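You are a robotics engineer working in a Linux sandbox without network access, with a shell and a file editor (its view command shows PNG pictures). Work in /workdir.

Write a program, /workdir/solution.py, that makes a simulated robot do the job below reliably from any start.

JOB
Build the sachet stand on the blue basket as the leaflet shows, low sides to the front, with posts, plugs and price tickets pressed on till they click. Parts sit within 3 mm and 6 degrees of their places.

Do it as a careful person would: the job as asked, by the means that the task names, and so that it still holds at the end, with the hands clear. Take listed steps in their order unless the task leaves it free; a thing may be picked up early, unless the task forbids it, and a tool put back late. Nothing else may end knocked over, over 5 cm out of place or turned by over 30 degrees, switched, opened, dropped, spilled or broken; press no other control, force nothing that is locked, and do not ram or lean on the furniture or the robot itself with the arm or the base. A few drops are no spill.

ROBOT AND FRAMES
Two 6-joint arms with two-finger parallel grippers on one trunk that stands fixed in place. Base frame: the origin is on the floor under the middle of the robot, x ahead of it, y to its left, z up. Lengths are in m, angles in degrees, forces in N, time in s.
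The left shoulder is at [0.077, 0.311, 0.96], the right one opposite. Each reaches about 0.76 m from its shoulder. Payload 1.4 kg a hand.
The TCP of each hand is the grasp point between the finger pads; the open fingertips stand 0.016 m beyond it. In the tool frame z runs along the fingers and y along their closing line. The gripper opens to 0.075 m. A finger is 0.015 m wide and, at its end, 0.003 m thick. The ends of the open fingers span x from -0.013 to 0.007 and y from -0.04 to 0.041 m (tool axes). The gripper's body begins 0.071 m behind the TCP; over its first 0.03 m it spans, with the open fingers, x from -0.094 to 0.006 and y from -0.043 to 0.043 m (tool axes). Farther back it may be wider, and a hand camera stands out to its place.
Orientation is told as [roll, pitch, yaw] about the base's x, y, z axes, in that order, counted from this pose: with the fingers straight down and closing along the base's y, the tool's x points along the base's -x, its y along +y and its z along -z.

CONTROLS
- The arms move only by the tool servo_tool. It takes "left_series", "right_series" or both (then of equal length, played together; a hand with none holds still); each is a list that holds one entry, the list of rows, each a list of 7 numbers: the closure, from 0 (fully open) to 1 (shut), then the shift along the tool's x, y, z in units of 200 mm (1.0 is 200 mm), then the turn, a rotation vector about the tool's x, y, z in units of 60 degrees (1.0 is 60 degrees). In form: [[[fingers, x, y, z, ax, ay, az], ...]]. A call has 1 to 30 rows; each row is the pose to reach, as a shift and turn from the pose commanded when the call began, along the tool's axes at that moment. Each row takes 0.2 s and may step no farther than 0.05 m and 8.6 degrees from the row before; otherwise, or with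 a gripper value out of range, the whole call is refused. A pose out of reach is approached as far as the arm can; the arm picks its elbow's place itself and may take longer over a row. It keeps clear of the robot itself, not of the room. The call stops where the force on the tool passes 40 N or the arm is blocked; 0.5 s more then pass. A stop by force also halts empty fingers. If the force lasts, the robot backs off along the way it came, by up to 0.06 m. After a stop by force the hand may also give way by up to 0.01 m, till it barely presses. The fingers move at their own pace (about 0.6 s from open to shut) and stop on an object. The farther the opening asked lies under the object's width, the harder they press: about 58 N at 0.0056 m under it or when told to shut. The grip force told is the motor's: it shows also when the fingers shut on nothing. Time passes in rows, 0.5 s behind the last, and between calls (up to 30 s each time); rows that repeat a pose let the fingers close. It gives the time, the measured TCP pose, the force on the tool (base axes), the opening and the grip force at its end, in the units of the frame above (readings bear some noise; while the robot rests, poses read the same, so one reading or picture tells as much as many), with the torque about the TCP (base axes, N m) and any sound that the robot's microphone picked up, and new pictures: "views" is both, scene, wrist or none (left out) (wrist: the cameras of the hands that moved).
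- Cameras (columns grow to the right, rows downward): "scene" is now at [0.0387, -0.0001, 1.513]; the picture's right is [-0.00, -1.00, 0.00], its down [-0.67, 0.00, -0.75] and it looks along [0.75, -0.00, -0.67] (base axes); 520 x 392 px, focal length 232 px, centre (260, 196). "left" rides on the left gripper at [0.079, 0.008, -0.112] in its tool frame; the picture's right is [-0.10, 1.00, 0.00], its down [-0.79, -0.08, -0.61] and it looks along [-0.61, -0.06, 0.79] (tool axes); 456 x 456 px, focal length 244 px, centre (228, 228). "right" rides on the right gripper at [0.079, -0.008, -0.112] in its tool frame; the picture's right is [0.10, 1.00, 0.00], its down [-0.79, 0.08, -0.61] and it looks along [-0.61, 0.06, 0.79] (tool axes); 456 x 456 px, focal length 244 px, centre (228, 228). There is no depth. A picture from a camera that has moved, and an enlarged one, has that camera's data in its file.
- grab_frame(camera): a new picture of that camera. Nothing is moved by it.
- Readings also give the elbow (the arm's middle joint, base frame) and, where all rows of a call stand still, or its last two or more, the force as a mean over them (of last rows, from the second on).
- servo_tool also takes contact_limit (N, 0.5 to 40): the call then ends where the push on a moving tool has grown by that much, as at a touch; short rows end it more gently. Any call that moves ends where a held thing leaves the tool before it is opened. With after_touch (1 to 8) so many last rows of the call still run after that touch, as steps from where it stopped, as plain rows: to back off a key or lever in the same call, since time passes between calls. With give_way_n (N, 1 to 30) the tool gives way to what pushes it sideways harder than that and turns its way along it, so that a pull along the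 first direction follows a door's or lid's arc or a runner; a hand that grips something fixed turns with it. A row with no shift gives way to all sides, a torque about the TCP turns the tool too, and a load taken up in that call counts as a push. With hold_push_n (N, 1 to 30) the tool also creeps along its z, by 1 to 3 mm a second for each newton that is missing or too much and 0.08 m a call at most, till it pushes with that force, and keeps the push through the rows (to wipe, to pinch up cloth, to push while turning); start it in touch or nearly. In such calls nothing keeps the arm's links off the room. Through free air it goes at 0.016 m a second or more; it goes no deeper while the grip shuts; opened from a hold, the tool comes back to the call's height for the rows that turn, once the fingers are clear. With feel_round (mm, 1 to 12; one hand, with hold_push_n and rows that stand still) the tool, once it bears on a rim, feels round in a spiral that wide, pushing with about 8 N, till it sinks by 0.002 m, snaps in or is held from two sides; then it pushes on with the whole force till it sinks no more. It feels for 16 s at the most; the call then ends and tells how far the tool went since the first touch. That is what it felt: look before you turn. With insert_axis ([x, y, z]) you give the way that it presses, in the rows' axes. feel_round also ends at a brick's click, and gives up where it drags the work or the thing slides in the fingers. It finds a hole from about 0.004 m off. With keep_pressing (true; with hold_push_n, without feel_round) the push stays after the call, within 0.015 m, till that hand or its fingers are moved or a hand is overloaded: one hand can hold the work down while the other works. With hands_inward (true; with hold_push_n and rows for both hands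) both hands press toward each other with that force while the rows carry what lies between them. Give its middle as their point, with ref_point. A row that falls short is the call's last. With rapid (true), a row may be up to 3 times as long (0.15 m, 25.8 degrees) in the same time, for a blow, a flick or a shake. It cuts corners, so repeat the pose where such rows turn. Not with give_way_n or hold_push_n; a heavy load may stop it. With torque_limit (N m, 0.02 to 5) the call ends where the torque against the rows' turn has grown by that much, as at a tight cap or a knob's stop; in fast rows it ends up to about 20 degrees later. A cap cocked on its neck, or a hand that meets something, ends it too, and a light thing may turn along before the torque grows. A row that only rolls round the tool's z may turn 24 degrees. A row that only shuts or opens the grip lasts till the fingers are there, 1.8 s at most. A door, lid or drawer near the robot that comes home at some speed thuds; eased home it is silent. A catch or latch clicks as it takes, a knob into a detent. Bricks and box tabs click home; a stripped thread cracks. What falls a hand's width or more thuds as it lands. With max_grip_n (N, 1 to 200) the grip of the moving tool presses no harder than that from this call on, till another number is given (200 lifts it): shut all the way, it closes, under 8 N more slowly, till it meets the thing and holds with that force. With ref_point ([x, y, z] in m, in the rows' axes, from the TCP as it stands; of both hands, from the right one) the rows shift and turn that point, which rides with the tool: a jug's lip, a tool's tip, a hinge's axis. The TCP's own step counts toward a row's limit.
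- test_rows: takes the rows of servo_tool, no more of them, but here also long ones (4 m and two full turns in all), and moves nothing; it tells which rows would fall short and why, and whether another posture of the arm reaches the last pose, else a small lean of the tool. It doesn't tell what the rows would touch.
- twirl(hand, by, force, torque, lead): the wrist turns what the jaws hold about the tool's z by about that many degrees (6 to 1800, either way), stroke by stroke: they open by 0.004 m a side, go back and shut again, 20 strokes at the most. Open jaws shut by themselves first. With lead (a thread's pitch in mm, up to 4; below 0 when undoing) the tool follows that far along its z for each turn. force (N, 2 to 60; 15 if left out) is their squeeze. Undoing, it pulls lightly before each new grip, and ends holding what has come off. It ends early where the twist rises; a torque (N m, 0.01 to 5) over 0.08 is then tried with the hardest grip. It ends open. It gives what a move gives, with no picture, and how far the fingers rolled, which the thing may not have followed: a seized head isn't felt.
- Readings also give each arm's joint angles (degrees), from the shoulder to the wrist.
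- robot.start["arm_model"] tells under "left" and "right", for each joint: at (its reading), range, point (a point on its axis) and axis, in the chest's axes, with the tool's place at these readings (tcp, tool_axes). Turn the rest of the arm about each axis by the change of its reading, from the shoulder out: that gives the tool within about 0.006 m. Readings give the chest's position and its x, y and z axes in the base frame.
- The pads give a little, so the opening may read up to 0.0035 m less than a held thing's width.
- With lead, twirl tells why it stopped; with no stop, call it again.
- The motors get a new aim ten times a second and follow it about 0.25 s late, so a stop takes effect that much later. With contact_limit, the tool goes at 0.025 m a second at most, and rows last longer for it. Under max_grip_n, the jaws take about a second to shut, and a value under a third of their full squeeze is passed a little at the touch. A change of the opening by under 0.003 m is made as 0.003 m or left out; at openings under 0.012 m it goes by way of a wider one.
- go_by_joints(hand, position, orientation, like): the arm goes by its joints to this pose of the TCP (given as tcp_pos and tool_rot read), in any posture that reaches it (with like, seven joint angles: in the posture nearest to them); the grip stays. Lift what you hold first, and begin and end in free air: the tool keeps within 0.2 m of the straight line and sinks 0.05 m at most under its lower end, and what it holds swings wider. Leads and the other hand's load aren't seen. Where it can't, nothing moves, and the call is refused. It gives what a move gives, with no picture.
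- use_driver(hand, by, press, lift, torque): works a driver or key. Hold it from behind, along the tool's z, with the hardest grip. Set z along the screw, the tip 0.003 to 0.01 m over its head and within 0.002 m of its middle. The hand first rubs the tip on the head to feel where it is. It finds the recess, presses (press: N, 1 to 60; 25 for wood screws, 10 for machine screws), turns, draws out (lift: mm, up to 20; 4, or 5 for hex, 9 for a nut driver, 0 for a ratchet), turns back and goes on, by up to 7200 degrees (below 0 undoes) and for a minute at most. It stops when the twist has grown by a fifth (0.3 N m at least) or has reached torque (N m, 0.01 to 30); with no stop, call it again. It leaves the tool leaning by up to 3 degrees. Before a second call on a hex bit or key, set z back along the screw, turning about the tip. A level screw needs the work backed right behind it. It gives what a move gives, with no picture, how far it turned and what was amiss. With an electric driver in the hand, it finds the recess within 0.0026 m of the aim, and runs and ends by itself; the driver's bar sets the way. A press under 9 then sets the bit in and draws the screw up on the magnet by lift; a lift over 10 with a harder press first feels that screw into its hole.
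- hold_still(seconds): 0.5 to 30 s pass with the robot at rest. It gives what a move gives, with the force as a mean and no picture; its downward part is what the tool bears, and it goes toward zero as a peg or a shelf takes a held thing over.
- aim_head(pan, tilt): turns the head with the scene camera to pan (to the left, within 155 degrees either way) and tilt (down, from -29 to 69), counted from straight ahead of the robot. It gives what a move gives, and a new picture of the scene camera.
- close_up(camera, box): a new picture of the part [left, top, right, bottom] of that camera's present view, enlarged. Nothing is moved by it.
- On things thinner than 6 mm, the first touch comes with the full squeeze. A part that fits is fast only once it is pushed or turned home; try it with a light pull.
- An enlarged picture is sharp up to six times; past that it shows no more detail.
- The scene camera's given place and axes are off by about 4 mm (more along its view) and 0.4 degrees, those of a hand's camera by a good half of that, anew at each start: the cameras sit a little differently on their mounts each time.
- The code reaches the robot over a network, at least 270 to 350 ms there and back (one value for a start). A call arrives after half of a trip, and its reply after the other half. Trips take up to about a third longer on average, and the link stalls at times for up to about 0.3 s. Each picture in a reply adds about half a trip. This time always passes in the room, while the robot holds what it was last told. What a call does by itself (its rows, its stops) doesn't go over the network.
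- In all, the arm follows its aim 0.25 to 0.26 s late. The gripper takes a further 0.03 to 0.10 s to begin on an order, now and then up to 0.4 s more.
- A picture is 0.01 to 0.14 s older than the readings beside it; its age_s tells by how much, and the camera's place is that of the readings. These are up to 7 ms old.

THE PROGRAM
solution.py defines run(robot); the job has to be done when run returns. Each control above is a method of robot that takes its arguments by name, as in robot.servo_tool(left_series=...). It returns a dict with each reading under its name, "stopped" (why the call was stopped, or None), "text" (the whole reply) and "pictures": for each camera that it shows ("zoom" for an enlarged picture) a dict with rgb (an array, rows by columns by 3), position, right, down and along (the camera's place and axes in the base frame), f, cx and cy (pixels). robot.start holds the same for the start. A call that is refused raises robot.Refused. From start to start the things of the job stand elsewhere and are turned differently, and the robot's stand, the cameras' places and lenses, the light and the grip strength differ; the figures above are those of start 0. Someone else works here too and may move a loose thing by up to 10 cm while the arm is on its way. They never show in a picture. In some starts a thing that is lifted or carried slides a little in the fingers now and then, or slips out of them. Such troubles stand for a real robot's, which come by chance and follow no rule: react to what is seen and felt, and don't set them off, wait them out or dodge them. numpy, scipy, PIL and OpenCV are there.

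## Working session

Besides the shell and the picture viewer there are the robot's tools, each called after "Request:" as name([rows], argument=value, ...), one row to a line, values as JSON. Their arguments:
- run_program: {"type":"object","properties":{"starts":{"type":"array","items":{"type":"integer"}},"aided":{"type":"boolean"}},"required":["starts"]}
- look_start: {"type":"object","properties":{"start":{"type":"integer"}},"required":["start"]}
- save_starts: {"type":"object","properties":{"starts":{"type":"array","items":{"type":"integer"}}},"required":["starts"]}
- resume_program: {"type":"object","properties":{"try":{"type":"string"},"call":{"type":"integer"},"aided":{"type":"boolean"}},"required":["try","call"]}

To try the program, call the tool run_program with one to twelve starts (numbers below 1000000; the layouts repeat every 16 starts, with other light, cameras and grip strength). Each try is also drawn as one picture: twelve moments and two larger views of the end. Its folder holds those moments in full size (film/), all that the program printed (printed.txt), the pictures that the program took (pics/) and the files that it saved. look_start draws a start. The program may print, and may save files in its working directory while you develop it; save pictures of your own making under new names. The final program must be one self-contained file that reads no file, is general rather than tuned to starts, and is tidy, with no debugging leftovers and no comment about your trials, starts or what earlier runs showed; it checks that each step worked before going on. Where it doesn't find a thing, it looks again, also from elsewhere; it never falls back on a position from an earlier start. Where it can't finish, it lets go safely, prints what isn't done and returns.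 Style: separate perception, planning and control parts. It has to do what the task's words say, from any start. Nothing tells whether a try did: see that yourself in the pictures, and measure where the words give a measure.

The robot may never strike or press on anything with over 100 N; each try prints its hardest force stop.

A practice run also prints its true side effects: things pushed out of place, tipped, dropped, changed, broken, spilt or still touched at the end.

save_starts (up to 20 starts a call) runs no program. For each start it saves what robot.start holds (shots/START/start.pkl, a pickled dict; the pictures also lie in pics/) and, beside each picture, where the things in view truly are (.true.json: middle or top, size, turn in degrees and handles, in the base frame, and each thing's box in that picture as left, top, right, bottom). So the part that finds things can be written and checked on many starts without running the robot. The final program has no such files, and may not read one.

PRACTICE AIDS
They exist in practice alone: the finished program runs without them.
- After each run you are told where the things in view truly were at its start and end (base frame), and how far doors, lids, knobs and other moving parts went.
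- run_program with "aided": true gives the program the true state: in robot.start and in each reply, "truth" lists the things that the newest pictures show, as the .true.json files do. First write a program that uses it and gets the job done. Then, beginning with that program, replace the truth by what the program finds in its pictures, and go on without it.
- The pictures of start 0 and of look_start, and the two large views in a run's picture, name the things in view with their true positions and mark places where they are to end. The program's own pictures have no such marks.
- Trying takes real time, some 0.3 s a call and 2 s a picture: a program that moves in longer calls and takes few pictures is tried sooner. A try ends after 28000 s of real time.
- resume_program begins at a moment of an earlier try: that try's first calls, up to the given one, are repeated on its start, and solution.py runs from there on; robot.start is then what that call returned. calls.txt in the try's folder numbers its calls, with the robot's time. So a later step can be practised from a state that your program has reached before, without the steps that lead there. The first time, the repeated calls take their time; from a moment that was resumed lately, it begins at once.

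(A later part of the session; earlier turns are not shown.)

```bash
cd /workdir && cat src/00_head* src/10_models* src/15_kin*
```

```text
"""Builds the three-tier sachet stand with two soft, roughly calibrated arms.

Parts of this file: geometry, models, perception, planning, control, the job.
Poses are 4x4 matrices in metres; the shapes of things are written in millimetres.
"""
import contextlib
import itertools
from collections import namedtuple
from functools import cached_property

import cv2
import numpy as np
from scipy.spatial import ConvexHull
from scipy.spatial.transform import Rotation

MM = 1e-3
DEG = np.pi / 180
TABLE_Z = 0.74
HANDS = ("left", "right")


class Trouble(Exception):
    """A step did not work."""


# ======================================================================================
# Geometry
# ======================================================================================

FINGERS_DOWN = np.diag([-1.0, 1.0, -1.0])
UP = np.array([0.0, 0.0, 1.0])


def pose(rotation=None, position=(0, 0, 0)):
    T = np.eye(4)
    T[:3, 3] = position
    if rotation is not None:
        T[:3, :3] = rotation
    return T


def shift_mm(x=0.0, y=0.0, z=0.0):
    return pose(None, np.array([x, y, z]) * MM)


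def inv(T):
    return pose(T[:3, :3].T, -T[:3, :3].T @ T[:3, 3])


def apply(T, points):
    return np.asarray(points) @ T[:3, :3].T + T[:3, 3]


def turn(axis, degrees):
    i, j = {"x": (1, 2), "y": (2, 0), "z": (0, 1)}[axis]
    R = np.eye(3)
    R[i, i] = R[j, j] = np.cos(degrees * DEG)
    R[j, i] = np.sin(degrees * DEG)
    R[i, j] = -R[j, i]
    return R


def from_vector(v):
    """Pose from (shift, rotation vector)."""
    return pose(Rotation.from_rotvec(v[3:]).as_matrix(), v[:3])


def to_vector(T):
    return np.r_[T[:3, 3], Rotation.from_matrix(T[:3, :3]).as_rotvec()]


def between(A, B, share):
    return A @ from_vector(share * to_vector(inv(A) @ B))


def unit(v):
    return v / np.maximum(np.linalg.norm(v, axis=-1, keepdims=True), 1e-12)


def on_table(x, y, yaw):
    return pose(turn("z", yaw), (x, y, TABLE_Z))


def yaw_of(T):
    return np.arctan2(T[1, 0], T[0, 0]) / DEG


def lean_of(T):
    return np.arccos(np.clip(T[2, 2], -1, 1)) / DEG


def tool_axes(heading, tilt, roll=0.0):
    """Tool axes with the fingers tilted from straight down toward a heading."""
    return turn("z", heading) @ turn("y", -tilt) @ FINGERS_DOWN @ turn("z", roll)


def spread(mm, degrees):
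    """Covariance of a pose in its own axes; each argument is one number or three."""
    return np.diag(np.r_[np.ones(3) * mm * MM, np.ones(3) * degrees * DEG] ** 2 + 1e-14)


def ball_round(points):
    centre = (points.min(0) + points.max(0)) / 2
    return centre, np.linalg.norm(points - centre, axis=1).max()


class Frame:
    """A pose that rides on a parent frame, with the solids that ride on it."""

    def __init__(self, name, solids=(), local=None, parent=None):
        self.name, self.solids, self.parent = name, list(solids), parent
        self.local = np.eye(4) if local is None else local

    @property
    def world(self):
        return self.local if self.parent is None else self.parent.world @ self.local

    @property
    def root(self):
        return self if self.parent is None else self.parent.root

    @cached_property
    def corners(self):
        return np.vstack([solid.corners for solid in self.solids])

    @cached_property
    def ball(self):
        return ball_round(self.corners)

    @cached_property
    def skin(self):
        return surface_points(self.solids, 4 if self.ball[1] < 0.08 else 9)

    def put(self, world):
        self.local = world.copy() if self.parent is None else inv(self.parent.world) @ world

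    def attach(self, parent):
        world = self.world
        self.parent = parent
        self.put(world)

    def rides_on(self, other):
        return self is other or (self.parent is not None and self.parent.rides_on(other))


class Solid:
    """A convex piece of one colour. Only `traced` pieces are exact enough to be fitted."""

    def __init__(self, corners_mm, colour, traced=True):
        self.corners = np.asarray(corners_mm, float) * MM
        self.colour, self.traced = colour, traced
        hull = ConvexHull(self.corners)
        self.planes = np.unique(np.round(hull.equations, 7), axis=0)
        self.ball = ball_round(self.corners)
        self.edges = sorted({
            tuple(sorted(np.delete(simplex, k)))
            for face, simplex in enumerate(hull.simplices)
            for k, other in enumerate(hull.neighbors[face])
            if hull.equations[face, :3] @ hull.equations[other, :3] < 0.9999})

    def distance(self, points):
        """Lower bound of the distance of points from the solid; negative inside."""
        return (points @ self.planes[:, :3].T + self.planes[:, 3]).max(-1)

    def hit(self, eye, rays, shrink):
        """Distance along each ray to the solid (inf at a miss) and the normal there."""
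        slope = rays @ self.planes[:, :3].T + 1e-13
        reach = -(self.planes[:, :3] @ eye + self.planes[:, 3] + shrink) / slope
        entries = np.where(slope < 0, reach, -np.inf)
        entry, leave = entries.max(1), np.where(slope > 0, reach, np.inf).min(1)
        return np.where((entry < leave) & (entry > 0), entry, np.inf), self.planes[entries.argmax(1), :3]

    def outline(self, eye, step):
        """Points and tangents of all lines that may show as edges from the eye."""
        return _joined([_line(self.corners[i], self.corners[j], step) for i, j in self.edges])


class Round(Solid):
    """An upright cylinder or blunt cone."""

    def __init__(self, x, y, bottom, top, colour, traced=True):
        angles = np.arange(16) * np.pi / 8
        super().__init__([(x + r * np.cos(a), y + r * np.sin(a), z) for r, z in (bottom, top) for a in angles],
                         colour, traced)
        self.rings = [(np.array([x, y, z]) * MM, r * MM) for r, z in (bottom, top)]

    def hit(self, eye, rays, shrink):
        (c0, r0), (c1, r1) = self.rings
        start, height = eye - c0, c1[2] - c0[2]
        flare = (r1 - r0) / height
        radius = r0 - shrink + flare * start[2]
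        a = rays[:, 0] ** 2 + rays[:, 1] ** 2 - (flare * rays[:, 2]) ** 2 + 1e-13
        b = rays[:, :2] @ start[:2] - flare * rays[:, 2] * radius
        c = start[:2] @ start[:2] - radius ** 2
        ends = (np.array([[shrink], [height - shrink]]) - start[2]) / (rays[:, 2] + 1e-13)
        near, far = ends.min(0), ends.max(0)
        on_end = a * near ** 2 + 2 * b * near + c <= 0
        root = b * b - a * c
        side = (-b - np.sqrt(np.abs(root))) / a
        reach = np.where(on_end, near, np.where((root > 0) & (side > near) & (side < far), side, np.inf))
        normals = unit(np.c_[unit(start[:2] + side[:, None] * rays[:, :2]), np.full(len(rays), -flare)])
        normals[on_end] = UP * np.sign(start[2])
        return np.where(reach > 0, reach, np.inf), normals

    def outline(self, eye, step):
        (c0, r0), (c1, r1) = self.rings
        lines = [_circle(centre, r, step) for centre, r in self.rings]
        away = eye - c0
        cosine = (r0 + (r1 - r0) * away[2] / (c1[2] - c0[2])) / max(np.hypot(*away[:2]), 1e-9)
        if abs(cosine) < 1:
            for angle in np.arctan2(away[1], away[0]) + np.arccos(cosine) * np.array([-1, 1]):
                out = np.array([np.cos(angle), np.sin(angle), 0])
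                lines.append(_line(c0 + r0 * out, c1 + r1 * out, step))
        return _joined(lines)


def _line(a, b, step):
    count = int(np.clip(round(np.linalg.norm(b - a) / step), 1, 40))
    return a + np.outer((np.arange(count) + 0.5) / count, b - a), np.tile(unit(b - a), (count, 1))


def _circle(centre, radius, step):
    count = int(np.clip(2 * np.pi * radius / step, 8, 48))
    a = np.arange(count) * 2 * np.pi / count
    return centre + radius * np.c_[np.cos(a), np.sin(a), 0 * a], np.c_[-np.sin(a), np.cos(a), 0 * a]


def _joined(lines):
    return tuple(np.vstack(column) for column in zip(*lines))


def box(xs, ys, zs, colour, traced=True):
    return Solid(list(itertools.product(xs, ys, zs)), colour, traced)


def lathe(profile, colour, x=0.0, y=0.0):
    """Round pieces from a profile of (radius, height) points."""
    return [Round(x, y, a, b, colour) for a, b in zip(profile, profile[1:]) if b[1] > a[1]]


# ======================================================================================
# Models. Origins lie in the middle of a thing's foot; x points to its back, y to its left.
# ======================================================================================

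TIERS = ("blue", "red", "green")
CORNERS = {"rear left": (60, 95), "rear right": (60, -95), "front left": (-60, 95), "front right": (-60, -95)}
RIM = 44.0
LOW_RIM = 30.0
FLOOR = 4.0
PEG = 13.0
TIER = 100.0
CLIP = 14.0
TICKET_LEFT = 45.0


def both(half):
    return -half, half


def basket(colour):
    solids = [box(both(61.5), both(96.5), (0, FLOOR), colour)]
    for xs, ys, top in (((58.5, 61.5), both(85), RIM), ((-61.5, -58.5), both(85), LOW_RIM),
                        (both(50), (93.5, 96.5), RIM), (both(50), (-96.5, -93.5), RIM)):
        solids += [box(xs, ys, (FLOOR, 8), colour), box(xs, ys, (8, top - 6), colour, False),
                   box(xs, ys, (top - 6, top), colour)]
    for x, y in CORNERS.values():
        solids += lathe([(11, 0), (11, RIM)], colour, x, y)
    return solids


def post(colour):
    return lathe([(4, 0), (6, 2), (6, PEG), (9, PEG), (9, 69), (4.7, 69), (4.7, 77), (2.7, 81)], colour)


def plug():
    return lathe([(4, 0), (6, 2), (6, PEG), (11, PEG), (11, 26.2), (8, 31.2)], "white")


def ticket(colour):
    return [box(both(4.8), both(19), (CLIP, 34), colour), box((-5.1, -4), both(17), (16, 32), "white"),
            *(box((k * 1.8, k * 4.8), both(19), (0.15, CLIP), colour) for k in both(1))]


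def divider():
    return [box(both(57.5), both(1.5), (0, 30), "white"), box(both(24), both(1.5), (30, 52), "white")]


def header():
    legs = [lathe([(3, 0), (5, 3), (5, PEG), (8, PEG), (8, 63), (5, 66)], "yellow", 0, y) for y in both(95)]
    return legs[0] + legs[1] + [box(both(1.8), both(88), (22, 62), "yellow")]


def post_rack():
    return [box(both(42), both(82), (0, 21), "wood")]


def ticket_rack():
    return [box(both(20), both(85), (0, 11.2), "wood"), box(both(1.3), both(82), (11.2, 23.3), "wood")]


def divider_rack():
    rails = [box(both(40), (y + side * 2, y + side * 8), (8, 20), "wood") for y in (-40, 0, 40) for side in (-1, 1)]
    return [box(both(45), both(60), (0, 8), "wood")] + rails


def plug_rack():
    return [box(both(22), both(42), (0, 21), "wood")]


def header_rack():
    return [box(both(16), both(112), (0, 21), "wood")]


def finger(side):
    """One finger in the tool's axes, with its pad in the plane y = 0."""
    cuts = [(12.3, -3.3, -0.8, 1.8), (0, -16.6, -0.2, 3.9), (-15, -30.7, 0.7, 6.8), (-35, -51.2, 2.5, 15.3),
            (-44, -68, 3, 21), (-50, -95, 3, 22), (-58, -95, 3, 22)]
    rings = [[(x, side * y, z) for x in (7.7, back) for y in (inner, outer)] for z, back, inner, outer in cuts]
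    return [Solid(a + b, "dark", traced=k < 3) for k, (a, b) in enumerate(zip(rings, rings[1:]))]


def palm():
    """The gripper behind its fingers, in the tool's axes."""
    return [box((-95, 7), both(48), (-72, -54), "dark", False), box((-94, 6), both(43), (-86, -72), "dark", False),
            Round(-44, 0, (31, -200), (31, -86), "dark", False), box((-15, 72), both(8), (-125, -117), "dark", False)]


def camera_case():
    return [box(both(11), both(11), (-22, -1), "dark", False)]


def arm_links():
    """Upper arm, forearm and wrist, each in the axes of the joint that moves it."""
    return [[box(both(40), both(42), (-40, 300), "dark", False)],
            [Round(-60, 0, (34, 0), (34, 280), "dark", False), box((-95, 40), both(42), (-40, 110), "dark", False)],
            [box(both(40), both(38), (-30, 105), "dark", False), box((-105, 0), both(32), (40, 105), "dark", False)]]


def surface_points(solids, spacing_mm):
    """Points spread over the faces of solids."""
    step, points = spacing_mm * MM, []
    for solid in solids:
        for a, b, c in solid.corners[ConvexHull(solid.corners).simplices]:
            count = int(np.linalg.norm([a - b, b - c, c - a], axis=1).max() / step) + 1
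            i, j = np.triu_indices(count + 1)
            points.append((np.outer(i, a) + np.outer(j - i, b) + np.outer(count - j, c)) / count)
    points = np.vstack([solid.corners for solid in solids] + points)
    return points[np.unique(np.floor(points / step), axis=0, return_index=True)[1]]


# How each kind of part is handled: the width where it is held and the opening that goes round it,
# how far the fingers reach over it and how much of that way they come lengthwise, how deep it goes in,
# where it goes in and how closely it has to be aimed, the height of the face that takes a push if it
# has to click (all mm), its weight (N) and the turn (degrees) after which it looks the same.
# Baskets are slid by their corners or pillars.
Kind = namedtuple("Kind", "width opening overlap back depth feet within shoulder weight symmetry")
KINDS = {
    "basket": Kind(3, 20, 28, 0, 12, list(CORNERS.values()), 1.3, None, 1.4, 360),
    "post": Kind(18, 32, 42, 0, PEG, [(0, 0)], 1.1, 69, 0.1, 10),
    "plug": Kind(22, 36, 17, 0, PEG, [(0, 0)], 1.1, 31, 0.1, 10),
    "ticket": Kind(38, 51, 17, 0, CLIP, [(0, -19), (0, 19)], 0.7, 34, 0.1, 360),
    "divider": Kind(3, 20, 22, 0, 26, [(-57, 0), (57, 0)], 0.8, None, 0.15, 180),
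    "header": Kind(16, 28, 28, 12, PEG, [(0, -95), (0, 95)], 1.2, None, 0.55, 360),
    "corner": Kind(22, 36, 26, 60, 0, [], 0, None, 0, 10),
    "pillar": Kind(18, 32, 26, 60, 0, [], 0, None, 0, 10),
}


class Thing(Frame):
    """A part or a rack. `doubt` is the covariance of its pose on what carries it."""

    def __init__(self, kind, solids, parent=None, at=(0, 0, 0)):
        self.kind, self.colour = kind, solids[0].colour
        super().__init__(kind if self.colour == "wood" else f"{self.colour} {kind}", solids, shift_mm(*at), parent)
        self.doubt = spread(0.1, 0.1)


class Bench:
    """The kit on the table: three baskets and five racks with their parts."""

    def __init__(self):
        self.baskets = {colour: Thing("basket", basket(colour)) for colour in TIERS}
        self.stand = self.baskets["blue"]
        racks = [Thing("header rack", header_rack()), Thing("post rack", post_rack()),
                 Thing("ticket rack", ticket_rack()), Thing("divider rack", divider_rack()),
                 Thing("plug rack", plug_rack())]
        self.things = [*self.baskets.values(), *racks, Thing("header", header(), racks[0], (0, 0, 8))]
        self.things += [Thing("post", post(colour), racks[1], (x, y, 8))
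                        for x, colour in ((-22, "blue"), (22, "red")) for y in (-60, -20, 20, 60)]
        self.things += [Thing("ticket", ticket(colour), racks[2], (0, y, 12))
                        for y, colour in ((-58, "blue"), (0, "green"), (58, "red"))]
        self.things += [Thing("divider", divider(), racks[3], (0, y, 8)) for y in (-40, 0, 40)]
        self.things += [Thing("plug", plug(), racks[4], (0, y, 8)) for y in both(22)]

    def loose(self):
        return [thing for thing in self.things if thing.parent is None]

    def group(self, *frames):
        return [thing for thing in self.things if any(thing.rides_on(frame) for frame in frames)]

    def handles(self, basket):
        """The round pieces at a basket's front by which it can be slid: its posts, or else its corners."""
        posts = any(thing.kind == "post" and thing.parent is basket for thing in self.things)
        kind, height = ("pillar", 62) if posts else ("corner", 36)
        shape = lathe([(KINDS[kind].width / 2, z) for z in both(8)], basket.colour)
        return [Thing(kind, shape, basket, (-60, y, height)) for y in both(95)]


# ======================================================================================
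# The arm. Joints: heading, shoulder, elbow, wrist pitch, wrist yaw, roll (radians).
# ======================================================================================

ARM_BASE = {"left": np.array([0.06, 0.3, 0.96]), "right": np.array([0.06, -0.3, 0.96])}
JOINT_AXES = "zyyyxz"
LINKS = np.array([[20, 0, 0], [0, 0, 264], [-60, 0, 245], [0, 0, 74], [0, 0, 0], [44, 0, 166.6]]) * MM
LEVERS = np.array([1.0, 1.0, 0.7, 0.35, 0.3, 0.3])
JOINT_RANGE = np.array([[-140, 140], [-88, 118], [14, 175], [-88, 88], [-88, 88], [-118, 118]]) * DEG


def chain(hand, q):
    """Poses of the six joints and of the tool."""
    poses = [pose(None, ARM_BASE[hand])]
    for axis, angle, link in zip(JOINT_AXES, q, LINKS):
        poses[-1] = poses[-1] @ pose(turn(axis, angle / DEG))
        poses.append(poses[-1] @ pose(None, link))
    return poses


def forward(hand, q):
    return chain(hand, q)[-1]


def jacobian(hand, q):
    """Motion of the tool along and about its own axes per joint."""
    *joints, tool = chain(hand, q)
    local = np.array([inv(tool) @ T for T in joints])
    axes = np.array([T[:3, "xyz".index(axis)] for T, axis in zip(local, JOINT_AXES)])
    return np.c_[np.cross(local[:, :3, 3], axes), axes].T


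def inverse(hand, T):
    """Joint angles for a tool pose; out of reach, those of the straight arm."""
    wrist = T[:3, 3] - T[:3, :3] @ LINKS[5] - ARM_BASE[hand]
    heading = np.arctan2(wrist[1], wrist[0])
    R = turn("z", -heading / DEG) @ T[:3, :3]
    pitch = np.arctan2(R[0, 2], R[2, 2]) % (2 * np.pi)
    out = np.hypot(*wrist[:2]) - LINKS[0, 0] - LINKS[3, 2] * np.sin(pitch)
    up = wrist[2] - LINKS[3, 2] * np.cos(pitch)
    upper, fore = LINKS[1, 2], np.linalg.norm(LINKS[2])
    cosine = np.clip((out ** 2 + up ** 2 - upper ** 2 - fore ** 2) / (2 * upper * fore), -1, 1)
    bend = np.arccos(cosine)
    shoulder = np.arctan2(out, up) - np.arctan2(fore * np.sin(bend), upper + fore * cosine)
    elbow = bend - np.arctan2(LINKS[2, 0], LINKS[2, 2])
    return np.array([heading, shoulder, elbow, pitch - shoulder - elbow,
                     -np.arcsin(np.clip(R[1, 2], -1, 1)), np.arctan2(R[1, 0], R[1, 1])])


def joint_room(q):
    """Degrees to the nearest joint limit; a straight elbow counts as one."""
    return min((q - JOINT_RANGE[:, 0]).min(), (JOINT_RANGE[:, 1] - q).min()) / DEG
```

```bash
cd /workdir && cat src/20_perception* 
```

```text
# ======================================================================================
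# Perception: the models' edges are matched with the edges in the pictures.
# ======================================================================================

COLOURS = ("blue", "red", "green", "yellow", "wood", "dark", "white", "plain")
BLUE, RED, GREEN, YELLOW, WOOD, DARK, WHITE, PLAIN = range(8)
TABLE_RGB = np.array([150.0, 137.0, 108.0])


def ramp(value, low, high):
    return np.clip((value - low) / (high - low), 0, 1)


def colour_fits(rgb):
    """How well white-balanced colours fit each of COLOURS, from 0 to 1, along a new first axis."""
    total = rgb.sum(-1)
    r, g, b = np.moveaxis(rgb, -1, 0) / (total + 20)
    brightest = rgb.max(-1)
    blue = ramp(b - r, 0.10, 0.25)
    red = ramp(r - g, 0.22, 0.38)
    green = ramp(g - np.maximum(r, b), 0.08, 0.20)
    warm = ramp(r - g, 0.03, 0.07) * (1 - red)
    wood = ramp(r - b, 0.17, 0.25) * warm * ramp(brightest, 30, 45)
    yellow = ramp(g - b, 0.27, 0.35) * warm * ramp(brightest, 55, 85)
    grey = 1 - np.maximum.reduce([blue, red, green, ramp(r - b, 0.24, 0.36) * warm])
    dark = ramp(brightest, 75, 45) * grey
    white = ramp(r - b, 0.24, 0.15) * ramp(brightest, 50, 75) * grey
    plain = ramp(brightest, 35, 55) * grey
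    return np.array([blue, red, green, yellow, wood, dark, white, plain], np.float32)


def camera_pose(picture):
    axes = np.column_stack([picture["right"], picture["down"], picture["along"]])
    return pose(Rotation.from_matrix(axes).as_matrix(), picture["position"])


def passing(eye, rays, centre, radius):
    """Indices of the rays that pass through a ball."""
    offset = centre - eye
    clear = offset @ offset - radius ** 2
    return np.flatnonzero(rays @ offset > (np.sqrt(clear) if clear > 0 else -np.inf))


class View:
    """A picture and the frame of the camera that took it."""

    def __init__(self, picture, camera, gain):
        self.rgb = (np.asarray(picture["rgb"]) * gain).astype(np.float32)
        self.camera, self.f = camera, picture["f"]
        self.centre = np.array([picture["cx"], picture["cy"]]) - 0.5
        self.size = np.array(self.rgb.shape[1::-1])
        self._maps = {}

    def project(self, points):
        local = apply(inv(self.camera.world), points)
        depth = local[..., 2]
        return self.centre + self.f * local[..., :2] / np.maximum(depth, 1e-3)[..., None], depth

    def rays(self, pixels):
        local = np.c_[(pixels - self.centre) / self.f, np.ones(len(pixels))]
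        return unit(local) @ self.camera.world[:3, :3].T

    def shows(self, pixels, border=0):
        return np.all((pixels >= border) & (pixels <= self.size - 1 - border), axis=-1)

    def share_shown(self, body):
        pixels, depth = self.project(apply(body.world, body.skin[::3]))
        return np.mean(self.shows(pixels) & (depth > 0.02))

    def sample(self, pixels):
        return cv2.remap(self.rgb, pixels.astype(np.float32), None, cv2.INTER_CUBIC, borderMode=cv2.BORDER_REPLICATE)

    def lookup(self, colours, pixels, blur):
        """Blurred fit of the given colours at the given pixels."""
        if 0 not in self._maps:
            self._maps[0] = colour_fits(cv2.GaussianBlur(self.rgb, (0, 0), 0.6))
        if blur not in self._maps:
            self._maps[blur] = np.array([cv2.GaussianBlur(m, (0, 0), blur) for m in self._maps[0]])
        at = np.clip(pixels + 0.5, 0, self.size - 1).astype(np.int32)
        return self._maps[blur][colours, at[..., 1], at[..., 0]]

    def cast(self, pixels, scene, shrink=0.0):
        """What the models put at these pixels: range, colour, normal and whether it is traced."""
        rays, eye = self.rays(pixels), self.camera.world[:3, 3]
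        reach, colours = np.full(len(rays), np.inf), np.full(len(rays), PLAIN)
        normals, traced = np.zeros_like(rays), np.ones(len(rays), bool)
        for body in scene:
            T = body.world
            start, local = (eye - T[:3, 3]) @ T[:3, :3], rays @ T[:3, :3]
            if not len(passing(start, local, *body.ball)):
                continue
            for solid in body.solids:
                near = passing(start, local, *solid.ball)
                if len(near):
                    found, normal = solid.hit(start, local[near], shrink)
                    closer = found < reach[near]
                    near = near[closer]
                    reach[near], normals[near] = found[closer], normal[closer] @ T[:3, :3].T
                    colours[near], traced[near] = COLOURS.index(solid.colour), solid.traced
        return reach, colours, normals, traced


class Edges:
    """The edge points of one body that a view should show, with what lies on their two sides."""

    def __init__(self, view, body, scene, spacing=6.0):
        self.view, self.body = view, body
        T, eye = body.world, view.camera.world[:3, 3]
        start = apply(inv(T), eye)
        points, tangents = _joined([
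            s.outline(start, spacing * np.linalg.norm(s.ball[0] - start) / view.f) for s in body.solids if s.traced])
        pixels, depth = view.project(apply(T, points))
        keep = np.flatnonzero(view.shows(pixels, 4) & (depth > 0.025))
        reach = view.cast(pixels[keep], scene, 0.05 * MM)[0]
        keep = keep[reach > np.linalg.norm(points[keep] - start, axis=1)]
        points, pixels = points[keep], pixels[keep]
        along = unit(view.project(apply(T, points + 1e-5 * tangents[keep]))[0] - pixels)
        across = along[:, ::-1] * [1, -1]
        probes = pixels + np.array([-2.2, -0.15, 0.15, 2.2])[:, None, None] * across
        reach, colours, normals, traced = (
            a.reshape(4, len(pixels), *a.shape[1:]) for a in view.cast(probes.reshape(-1, 2), scene))
        rise = normals[2, :, 2] - normals[1, :, 2]
        clean = (colours[0] == colours[1]) & (colours[2] == colours[3])
        clean &= ~((colours == DARK) & ~traced).any(0)
        shaded = (np.abs(rise) > 0.6) & (normals[1:3, :, 2].max(0) > 0.6) & traced.all(0) & (colours[1] != DARK)
        shaded &= (np.abs(normals[0, :, 2] - normals[1, :, 2]) + np.abs(normals[3, :, 2] - normals[2, :, 2])) < 0.2
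        keep = clean & ((colours[1] != colours[2]) | shaded)
        self.points, self.pixels, self.across = points[keep], pixels[keep], across[keep]
        self.sides, self.solid_sides, self.rise = colours[1:3, keep], traced[1:3, keep], np.sign(rise[keep])
        self.shaded = self.sides[0] == self.sides[1]

    def __len__(self):
        return len(self.points)

    def motion(self, frames):
        """Pixel motion (n, 2, 6 per frame) as each frame moves along and about its own axes."""
        camera = self.view.camera
        points = apply(self.body.world, self.points)
        x, y, z = apply(inv(camera.world), points).T
        one, zero = np.ones_like(x), np.zeros_like(x)
        lens = np.array([[one, zero, -x / z], [zero, one, -y / z]]) * self.view.f / z
        lens = lens.transpose(2, 0, 1) @ camera.world[:3, :3].T
        blocks = []
        for frame in frames:
            T = frame.world
            shift = (self.body.rides_on(frame) - camera.rides_on(frame)) * lens @ T[:3, :3]
            blocks += [shift, np.cross(apply(inv(T), points)[:, None], shift)]
        return np.concatenate(blocks, axis=2)

    def candidates(self, span, count=5):
        """Offsets across each edge point at which the picture has a fitting edge, and their merit."""
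        steps = np.arange(-np.ceil(span) - 5, np.ceil(span) + 5.1, 0.5)
        line = self.pixels[:, None] + steps[:, None] * self.across[:, None]
        along = self.across[:, None, ::-1] * [1, -1]
        profile = sum(self.view.sample(line + k * along) for k in (-1, 0, 1)) / 3
        profile = cv2.GaussianBlur(np.maximum(profile, 0), (7, 1), 1.1)
        slope = np.gradient(profile, axis=1) * 2
        strength = np.linalg.norm(slope, axis=2)
        merit = self._colouring(colour_fits(profile))
        merit[self.shaded] *= 0.6 * (slope[self.shaded].sum(2) * self.rise[self.shaded, None] > 0)
        peak = (strength > np.roll(strength, 1, axis=1)) & (strength >= np.roll(strength, -1, axis=1))
        merit *= peak * ramp(strength, 2.0, 9.0) * (np.abs(steps) <= span + 1)
        merit *= strength / (cv2.dilate(strength, np.ones((1, 11), np.uint8)) + 1e-6)
        best = np.clip(np.argsort(-merit, axis=1)[:, :count], 1, len(steps) - 2)
        before, at, after = (np.take_along_axis(strength, best + k, 1) for k in (-1, 0, 1))
        fine = np.clip(0.25 * (after - before) / np.maximum(2 * at - before - after, 1e-6), -0.25, 0.25)
        return steps[best] + fine, np.take_along_axis(merit, best, 1)

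    def _colouring(self, fits):
        """How well the colours 2 to 4 pixels before and behind each step suit the edge."""
        rows, key = np.arange(len(self)), self.sides.min(0)
        first, second = (np.maximum(fits[colours, rows], fits[PLAIN] * ~solid[:, None])
                         for colours, solid in zip(self.sides, self.solid_sides))
        keyed = fits[key, rows] * np.where(key == self.sides[0], 1, -1)[:, None]

        def beside(values, side):
            return np.max([np.roll(values, side * k, axis=1) for k in (4, 6, 8)], axis=0)

        sides = beside(first, 1) * beside(second, -1)
        step = ramp(beside(keyed, 1) + beside(-keyed, -1), 0.15, 0.7)
        coloured = ~self.shaded & (key < WHITE) & (self.sides.max(0) != WOOD)
        return np.where(coloured[:, None], step * (0.3 + 0.7 * sides), sides)


class Fit:
    """Moves frames so that the bodies' edges lie on those in the views.

    `loose` maps each frame that may move to the covariance of its present pose. Afterwards
    `covariance` holds what is left of it, and `support` tells how well a body was seen.
    """

    def __init__(self, views, bodies, scene, loose):
        self.views, self.bodies, self.scene = views, bodies, scene
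        self.frames = list(loose)
        self.anchors = [frame.local.copy() for frame in self.frames]
        self.prior = np.zeros((6 * len(loose),) * 2)
        for k, covariance in enumerate(loose.values()):
            self.prior[6 * k:6 * k + 6, 6 * k:6 * k + 6] = covariance
        self.posterior = self.prior
        self.matches = []

    def run(self, search=True):
        if search:
            self.search()
        for span in (9.0, 4.0, 2.5):
            self.refine(span)
        return self

    def covariance(self, frame):
        k = 6 * self.frames.index(frame)
        return self.posterior[k:k + 6, k:k + 6]

    def support(self, *bodies):
        """The share of the bodies' expected edge points that were found, and how many were expected."""
        found = np.concatenate([[]] + [hits[~e.shaded] for e, hits in self.matches if not bodies or e.body in bodies])
        return found.sum() / max(len(found), 1), len(found)

    def doubts(self, *bodies):
        share, expected = self.support(*bodies)
        return (0.72 - share) * expected > 3

    def misses(self, *bodies):
        """Whether the views speak against the bodies being where they are thought to be."""
        share, expected = self.support(*bodies)
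        return (0.58 - share) * expected > 12

    def or_wider(self, loose):
        """Fits again with more freedom; the better fit is kept and returned."""
        found = [frame.local for frame in self.frames]
        self.undo()
        wider = Fit(self.views, self.bodies, self.scene, loose).run().run()
        if wider.support()[0] > self.support()[0] + 0.02:
            return wider
        for frame, local in zip(self.frames, found):
            frame.local = local
        return self

    def undo(self):
        for frame, anchor in zip(self.frames, self.anchors):
            frame.local = anchor.copy()

    def _edges(self, spacing):
        found = [Edges(view, body, self.scene, spacing)
                 for view in self.views for body in self.bodies if view.share_shown(body)]
        return [edges for edges in found if len(edges)]

    def _offset(self):
        return np.concatenate([to_vector(inv(a) @ f.local) for a, f in zip(self.anchors, self.frames)])

    def _move(self, change):
        for frame, v in zip(self.frames, change.reshape(-1, 6)):
            frame.local = frame.local @ from_vector(v)

    def search(self, trials=900):
        """Coarse alignment: random poses are scored by the colours on both sides of the edges."""
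        random = np.random.default_rng(0)
        groups = [(e, np.flatnonzero((e.sides[0] != e.sides[1]) & (e.sides.min(0) < WHITE))) for e in self._edges(8.0)]
        thin = 1 + sum(len(rows) for _, rows in groups) // 300
        groups = [(e, rows[::thin], e.motion(self.frames)[rows[::thin]]) for e, rows in groups if len(rows)]
        if not groups:
            return
        root = np.linalg.cholesky(self.prior)
        motion = np.concatenate([m for _, _, m in groups]).reshape(-1, len(root)) @ root
        _, gains, modes = np.linalg.svd(motion / np.sqrt(len(motion) / 2), full_matrices=False)
        gains, modes = gains[gains > 1.5], modes[gains > 1.5] @ root.T
        if not len(gains):
            return
        cloud = random.normal(size=(3 * trials, len(gains))) * random.uniform(0.3, 1.5, (3 * trials, 1))
        for blur in (8, 4, 4, 2, 2)[0 if gains[0] > 12 else 2:]:
            score, count = 0.0, 0
            for edges, rows, moves in groups:
                at = edges.pixels[rows] + (cloud @ (moves @ modes.T).reshape(-1, len(gains)).T).reshape(-1, len(rows), 2)
                key = edges.sides[:, rows].min(0)
                out = edges.across[rows] * np.where(key == edges.sides[0, rows], blur, -blur)[:, None]
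                score = score + (edges.view.lookup(key, at - out, blur) - edges.view.lookup(key, at + out, blur)).sum(1)
                count += len(rows)
            best = cloud[np.argsort(0.002 * (cloud ** 2).sum(1) - score / count)[:trials // 30]]
            jitter = random.normal(size=(trials, len(gains))) * np.minimum(0.45 * blur / gains, 0.5)
            cloud = np.vstack([best, np.repeat(best, 30, axis=0) + jitter])
        self._move(best[0] @ modes)

    def refine(self, span):
        """Robust least squares on the edges found within `span` pixels."""
        groups = self._edges(6.0)
        self.matches = []
        if not groups:
            return
        offsets, merit = (np.vstack(column) for column in zip(*(e.candidates(span) for e in groups)))
        J = np.vstack([np.einsum("ni,nij->nj", e.across, e.motion(self.frames)) for e in groups])
        floor = np.concatenate([
            np.hypot(0.45, 0.12 * MM * e.view.f / e.view.project(apply(e.body.world, e.points))[1]) for e in groups])
        stiffness, offset = np.linalg.inv(self.prior), self._offset()
        change = np.zeros(len(offset))
        for width in np.geomspace(span / 2, 0.3, 12):
            sigma = np.hypot(width, floor)
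            miss = (offsets - (J @ change)[:, None]) / sigma[:, None]
            belief = merit * np.exp(-0.5 * miss ** 2)
            total = belief.sum(1)
            weight = total / (total + 0.15) / (2 * sigma) ** 2
            wanted = (belief * offsets).sum(1) / (total + 1e-12)
            information = J.T @ (weight[:, None] * J) + stiffness
            change = np.linalg.solve(information, J.T @ (weight * wanted) - stiffness @ offset)
        self._move(change)
        self.posterior = np.linalg.inv(information)
        hits = ((np.abs(miss) < 2.2) & (merit > 0.08)).any(1)
        self.matches = list(zip(groups, np.split(hits, np.cumsum([len(e) for e in groups])[:-1])))
```

```bash
cd /workdir && cat src/25_eyes*
```

```text
def likely_places(view, thing, bodies, known):
    """Poses on the table at which a thing's colours fit the view, the best first."""
    grid = np.mgrid[0.34:0.96:0.01, -0.62:0.62:0.01].reshape(2, -1).T
    grid = np.c_[grid, np.full(len(grid), TABLE_Z + 12 * MM)]
    pixels = view.project(grid)[0]
    amount = view.lookup(COLOURS.index(thing.colour), pixels, 8) * view.shows(pixels)
    amount *= np.isinf(view.cast(pixels, known)[0])
    shifts = np.c_[np.mgrid[-48:49:4, -60:61:4].reshape(2, -1).T * MM, np.zeros(25 * 31)]
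    yaws = range(-90, 90, 12) if thing.kind == "plug rack" else range(-50, 51, 10)
    found = []
    while amount.max() > 0.2 and len(found) < 10 * len(yaws):
        seed = grid[amount.argmax()]
        amount[np.linalg.norm(grid - seed, axis=1) < 0.07] = 0
        moves = view.project(seed + shifts)[0] - view.project(seed)[0]
        for yaw in yaws:
            thing.put(on_table(*seed[:2], yaw))
            outline = view.project(np.vstack([apply(body.world, body.corners) for body in bodies]))[0]
            (left, top), (right, bottom) = outline.min(0) - 6, outline.max(0) + 6
            window = np.mgrid[left:right:34j, top:bottom:22j].reshape(2, -1).T
            colours = view.cast(window, bodies)[1]
            overlaps = [np.zeros(len(moves))]
            for colour in np.unique(colours[colours < WHITE]):
                seen = view.lookup(colour, window + moves[:, None], 1)
                shared = seen @ (colours == colour)
                overlaps.append(shared / (seen.sum(1) + np.sum(colours == colour) - shared))
            score = np.mean(overlaps, axis=0)
            found.append((score.max(), *(seed + shifts[score.argmax()])[:2], yaw))
    return [on_table(*place[1:]) for place in sorted(found, reverse=True)[:4]]


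def white_balance(picture, camera, scene):
    """Gains that give the bare table in a picture its known colour."""
    view = View(picture, camera, 1.0)
    grid = np.mgrid[0.42:0.8:0.01, -0.5:0.5:0.01].reshape(2, -1).T
    pixels, depth = view.project(np.c_[grid, np.full(len(grid), TABLE_Z)])
    pixels = pixels[view.shows(pixels) & (depth > 0.05)]
    rgb = view.sample(pixels[None, np.isinf(view.cast(pixels, scene)[0])])[0]
    rgb = rgb[np.argsort(rgb.min(1))[int(0.45 * len(rgb)):int(0.9 * len(rgb))]]
    gain = TABLE_RGB / np.median(rgb, axis=0)
    return gain / np.sqrt(gain.mean())


def read_pose(reply, side):
    rotation = Rotation.from_euler("xyz", reply[side + "_tool_rot"], degrees=True).as_matrix()
    return pose(rotation @ FINGERS_DOWN, reply[side + "_tcp_pos"])


class Hand(Frame):
    """Where a hand truly is: its joint angles, corrected by a Kalman filter that learns from pictures.

    The filter's state holds an offset and a slope for each joint, a small motion of the whole arm
    about the middle of the table and a small motion of the tool.
    """

    SIGMA = np.r_[np.full(6, 2.5 * DEG), np.full(6, 0.006), np.sqrt(np.diag(spread([15, 5, 4], [0.4, 0.8, 0.1]))),
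                  np.sqrt(np.diag(spread(1.5, 0.2)))]
    WANDER = np.array([0.2, 0.25, 0.3, 0.4, 0.4, 0.4]) * DEG
    MIDDLE = np.array([0, 40, 80, 20, 0, 0]) * DEG
    PIVOT = on_table(0.6, 0, 0)

    def __init__(self, side, reply):
        super().__init__(side, palm())
        self.side = side
        mount = inv(read_pose(reply, side)) @ camera_pose(reply["pictures"][side])
        self.camera = Frame("camera", camera_case(), mount, self)
        self.fingers = [Frame("finger", finger(k), parent=self) for k in both(1)]
        self.links = [Frame("link", solids) for solids in arm_links()]
        self.bodies = [self, self.camera, *self.fingers, *self.links]
        self.grip = Frame("grip", parent=self)
        self.gain = np.ones(3)
        self.q = self.seen_at = inverse(side, read_pose(reply, side))
        self.width = reply[side + "_grip_width"]
        self.covariance = np.diag(self.SIGMA ** 2)
        self._believe(np.zeros(24))
        self.learn(spread(9, 3.5))

    def pose_at(self, q):
        return self.base @ forward(self.side, q + self._errors(q)) @ self.tool

    def links_at(self, q):
        return [self.base @ T for T in chain(self.side, q + self._errors(q))[1:4]]

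    def joints_for(self, T):
        """The joint angles at which the hand truly has this pose."""
        true = inverse(self.side, inv(self.base) @ T @ inv(self.tool))
        return true - self._errors(true - self._errors(true))

    def moved(self, q, width):
        self.q, self.width, self.local = q, width, self.pose_at(q)
        for link, T in zip(self.links, self.links_at(q)):
            link.local = T
        for jaw, k in zip(self.fingers, both(1)):
            jaw.local = pose(None, (0, k * width / 2, 0))

    def doubt(self):
        """Covariance of the present pose; it grows with the way gone since the last look."""
        way = np.linalg.norm(self.q - self.seen_at) / (40 * DEG)
        self.covariance[:6, :6] += np.diag(self.WANDER ** 2) * np.clip(way, 0.1, 1.0)
        self.seen_at = self.q
        return self._effect() @ self.covariance @ self._effect().T

    def learn(self, left_over):
        """Takes in the pose to which a fit has moved this frame, with its covariance."""
        seen, effect = self.local, self._effect()
        before = effect @ self.covariance @ effect.T
        gain = self.covariance @ effect.T @ np.linalg.inv(before)
        for _ in range(3):
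            self._believe(self.state + gain @ to_vector(inv(self.pose_at(self.q)) @ seen))
        self.covariance -= gain @ (before - left_over) @ gain.T

    def _believe(self, state):
        self.state, self.tool = state, from_vector(state[18:])
        self.base = self.PIVOT @ from_vector(state[12:18]) @ inv(self.PIVOT)
        self.moved(self.q, self.width)

    def _errors(self, q):
        return self.state[:6] + self.state[6:12] * (q - self.MIDDLE)

    def _effect(self):
        """Motion of the hand along and about its own axes per unit of the state."""
        J, T = jacobian(self.side, self.q + self._errors(self.q)), inv(self.PIVOT) @ self.pose_at(self.q)
        back = T[:3, :3].T
        whole = np.block([[back, back @ np.cross(np.eye(3), T[:3, 3]).T], [0 * back, back]])
        return np.c_[J, J * (self.q - self.MIDDLE), whole, np.eye(6)]


class Eyes:
    """Takes the pictures and keeps the bench and the hands in agreement with them."""

    HEAD_AIMS = ((-5, 52), (-22, 55), (12, 49))
    SETTLING = spread([1.0, 1.0, 0.05], [0.03, 0.03, 0.5])

    def __init__(self, robot, bench, hands):
        self.robot, self.bench, self.hands = robot, bench, hands
        self.head = Frame("head")
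        self.camera = Frame("scene camera", parent=self.head)
        self.camera_doubt = spread([4, 4, 7], 0.5)
        self.whole, self.gain = None, None
        self.missing = set(bench.loose())
        self.unsure = False

    def arms(self):
        return [body for hand in self.hands for body in hand.bodies]

    def known(self):
        return [thing for thing in self.bench.things if thing.root not in self.missing]

    def scene(self):
        return self.known() + self.arms()

    def aim(self, pan, tilt):
        self.whole = self.robot.aim_head(pan=pan, tilt=tilt)["pictures"]["scene"]
        self.head.local = camera_pose(self.whole)
        self.gain = white_balance(self.whole, self.camera, self.arms())

    def scene_view(self, point, zoom):
        picture = self._close_up("scene", View(self.whole, self.camera, 1.0), point, zoom)
        self.head.local = camera_pose(picture)
        return View(picture, self.camera, self.gain)

    def hand_view(self, hand, whole=None, point=None, zoom=None):
        if whole is None:
            picture = self.robot.grab_frame(camera=hand.side)["pictures"][hand.side]
        else:
            picture = self._close_up(hand.side, whole, point, zoom)
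        return View(picture, hand.camera, hand.gain)

    def _close_up(self, camera, whole, point, zoom):
        half = whole.size / zoom / 2
        centre = np.clip(whole.project(np.asarray(point))[0], half, whole.size - half)
        window = np.round(np.r_[centre - half, centre + half]).astype(int).tolist()
        return self.robot.close_up(camera=camera, box=window)["pictures"]["zoom"]

    def survey(self):
        """Finds all loose things with the head's camera, turning the head for those that it misses."""
        self.missing, self.unsure = set(self.bench.loose()), False
        for pan, tilt in self.HEAD_AIMS:
            self.aim(pan, tilt)
            overview, views = self.scene_view((0.62, 0.009 * pan, TABLE_Z), 410 / self.whole["f"]), []
            for anew, thing in itertools.product((False, True), self.bench.loose()):
                if thing in self.missing and self._find(thing, overview, views, anew):
                    self.missing.remove(thing)
            found = [thing for thing in self.bench.loose() if thing not in self.missing]
            loose = {thing: spread([5, 5, 0], [0, 0, 2]) for thing in found}
            Fit(views, self.known(), self.scene(), {self.camera: self.camera_doubt, **loose}).run(False)
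            self.camera_doubt = spread(0.3, 0.03)
            for thing in found:
                thing.doubt = self.SETTLING
            if not self.missing:
                break
        if (pan, tilt) != self.HEAD_AIMS[0]:
            self.aim(*self.HEAD_AIMS[0])

    def _find(self, thing, overview, views, anew):
        """Looks for a thing where it was last seen or, `anew`, wherever its colours show."""
        bodies, was = self.bench.group(thing), thing.world
        places = [was] if overview.share_shown(thing) and was[2, 3] else []
        best = (0.0, was)
        for place in (likely_places(overview, thing, bodies, self.scene()) if anew else []) + places:
            thing.put(place)
            if not any(view.share_shown(thing) == 1 for view in views):
                views.append(self.scene_view(place[:3, 3], 4))
            view = max(views, key=lambda v: v.share_shown(thing))
            fit = Fit([view], bodies, bodies + self.scene(), {thing: spread([6, 6, 4], [0.3, 0.3, 6])}).run()
            best = max(best, (fit.support()[0], thing.world), key=lambda sighting: sighting[0])
            if best[0] > 0.75:
                break
        if best[0] < (0.5 if anew else 0.75):
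            thing.put(was)
            hidden = bool(places) and not anew and fit.support()[1] < 60 and not fit.misses()
            return hidden
        eye, seen = self.camera.world[:3, 3], best[1][:3, 3]
        thing.put(on_table(*(eye + (seen - eye) * (eye[2] - TABLE_Z) / (eye[2] - seen[2]))[:2], yaw_of(best[1])))
        return True

    def meet(self, hand):
        """First look through a hand's camera: its colours, its mount and the hand's true pose."""
        picture = self.robot.grab_frame(camera=hand.side)["pictures"][hand.side]
        hand.gain = white_balance(picture, hand.camera, self.scene())
        view = View(picture, hand.camera, hand.gain)
        doubt = hand.doubt()
        for _ in range(3):
            fit = Fit([view], self.known(), self.scene(), {hand: doubt}).run()
            if fit.support()[0] > 0.65:
                loose = {hand: doubt, hand.camera: spread([2, 2, 3], 0.25)}
                fit = Fit([view], self.known() + hand.fingers, self.scene(), loose).run(False).run(False)
                hand.learn(fit.covariance(hand) + spread(1, 0.2))
                return True
        return False

    def look(self, hand, views, wanted=(), slack=None, search=True):
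        """Fits a hand, the loose things in view and the frames in `slack`; `wanted` things have to show."""
        shown = [thing for thing in self.known() if any(view.share_shown(thing) for view in views)]
        roots = [thing for thing in self.bench.loose() if any(body.root is thing for body in shown)]
        loose = {hand: hand.doubt(), **{thing: thing.doubt + self.SETTLING for thing in roots}, **(slack or {})}
        fit = Fit(views, shown, self.scene(), loose).run(search)
        if fit.support()[0] < 0.72 or any(fit.doubts(thing) for thing in wanted):
            bystanders = set(roots) - {thing.root for thing in wanted}
            fit = fit.or_wider({frame: doubt * (1 if frame in bystanders else 12) for frame, doubt in loose.items()})
        strays = [thing for thing in roots if fit.misses(*self.bench.group(thing))]
        self.unsure |= bool(strays)
        lost = [thing for thing in wanted if fit.misses(thing) or thing.root in strays]
        if lost:
            fit.undo()
            raise Trouble(f"the {lost[0].name} is not where it was")
        hand.learn(fit.covariance(hand))
        for thing in roots:
            thing.doubt = fit.covariance(thing)
        return fit
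```

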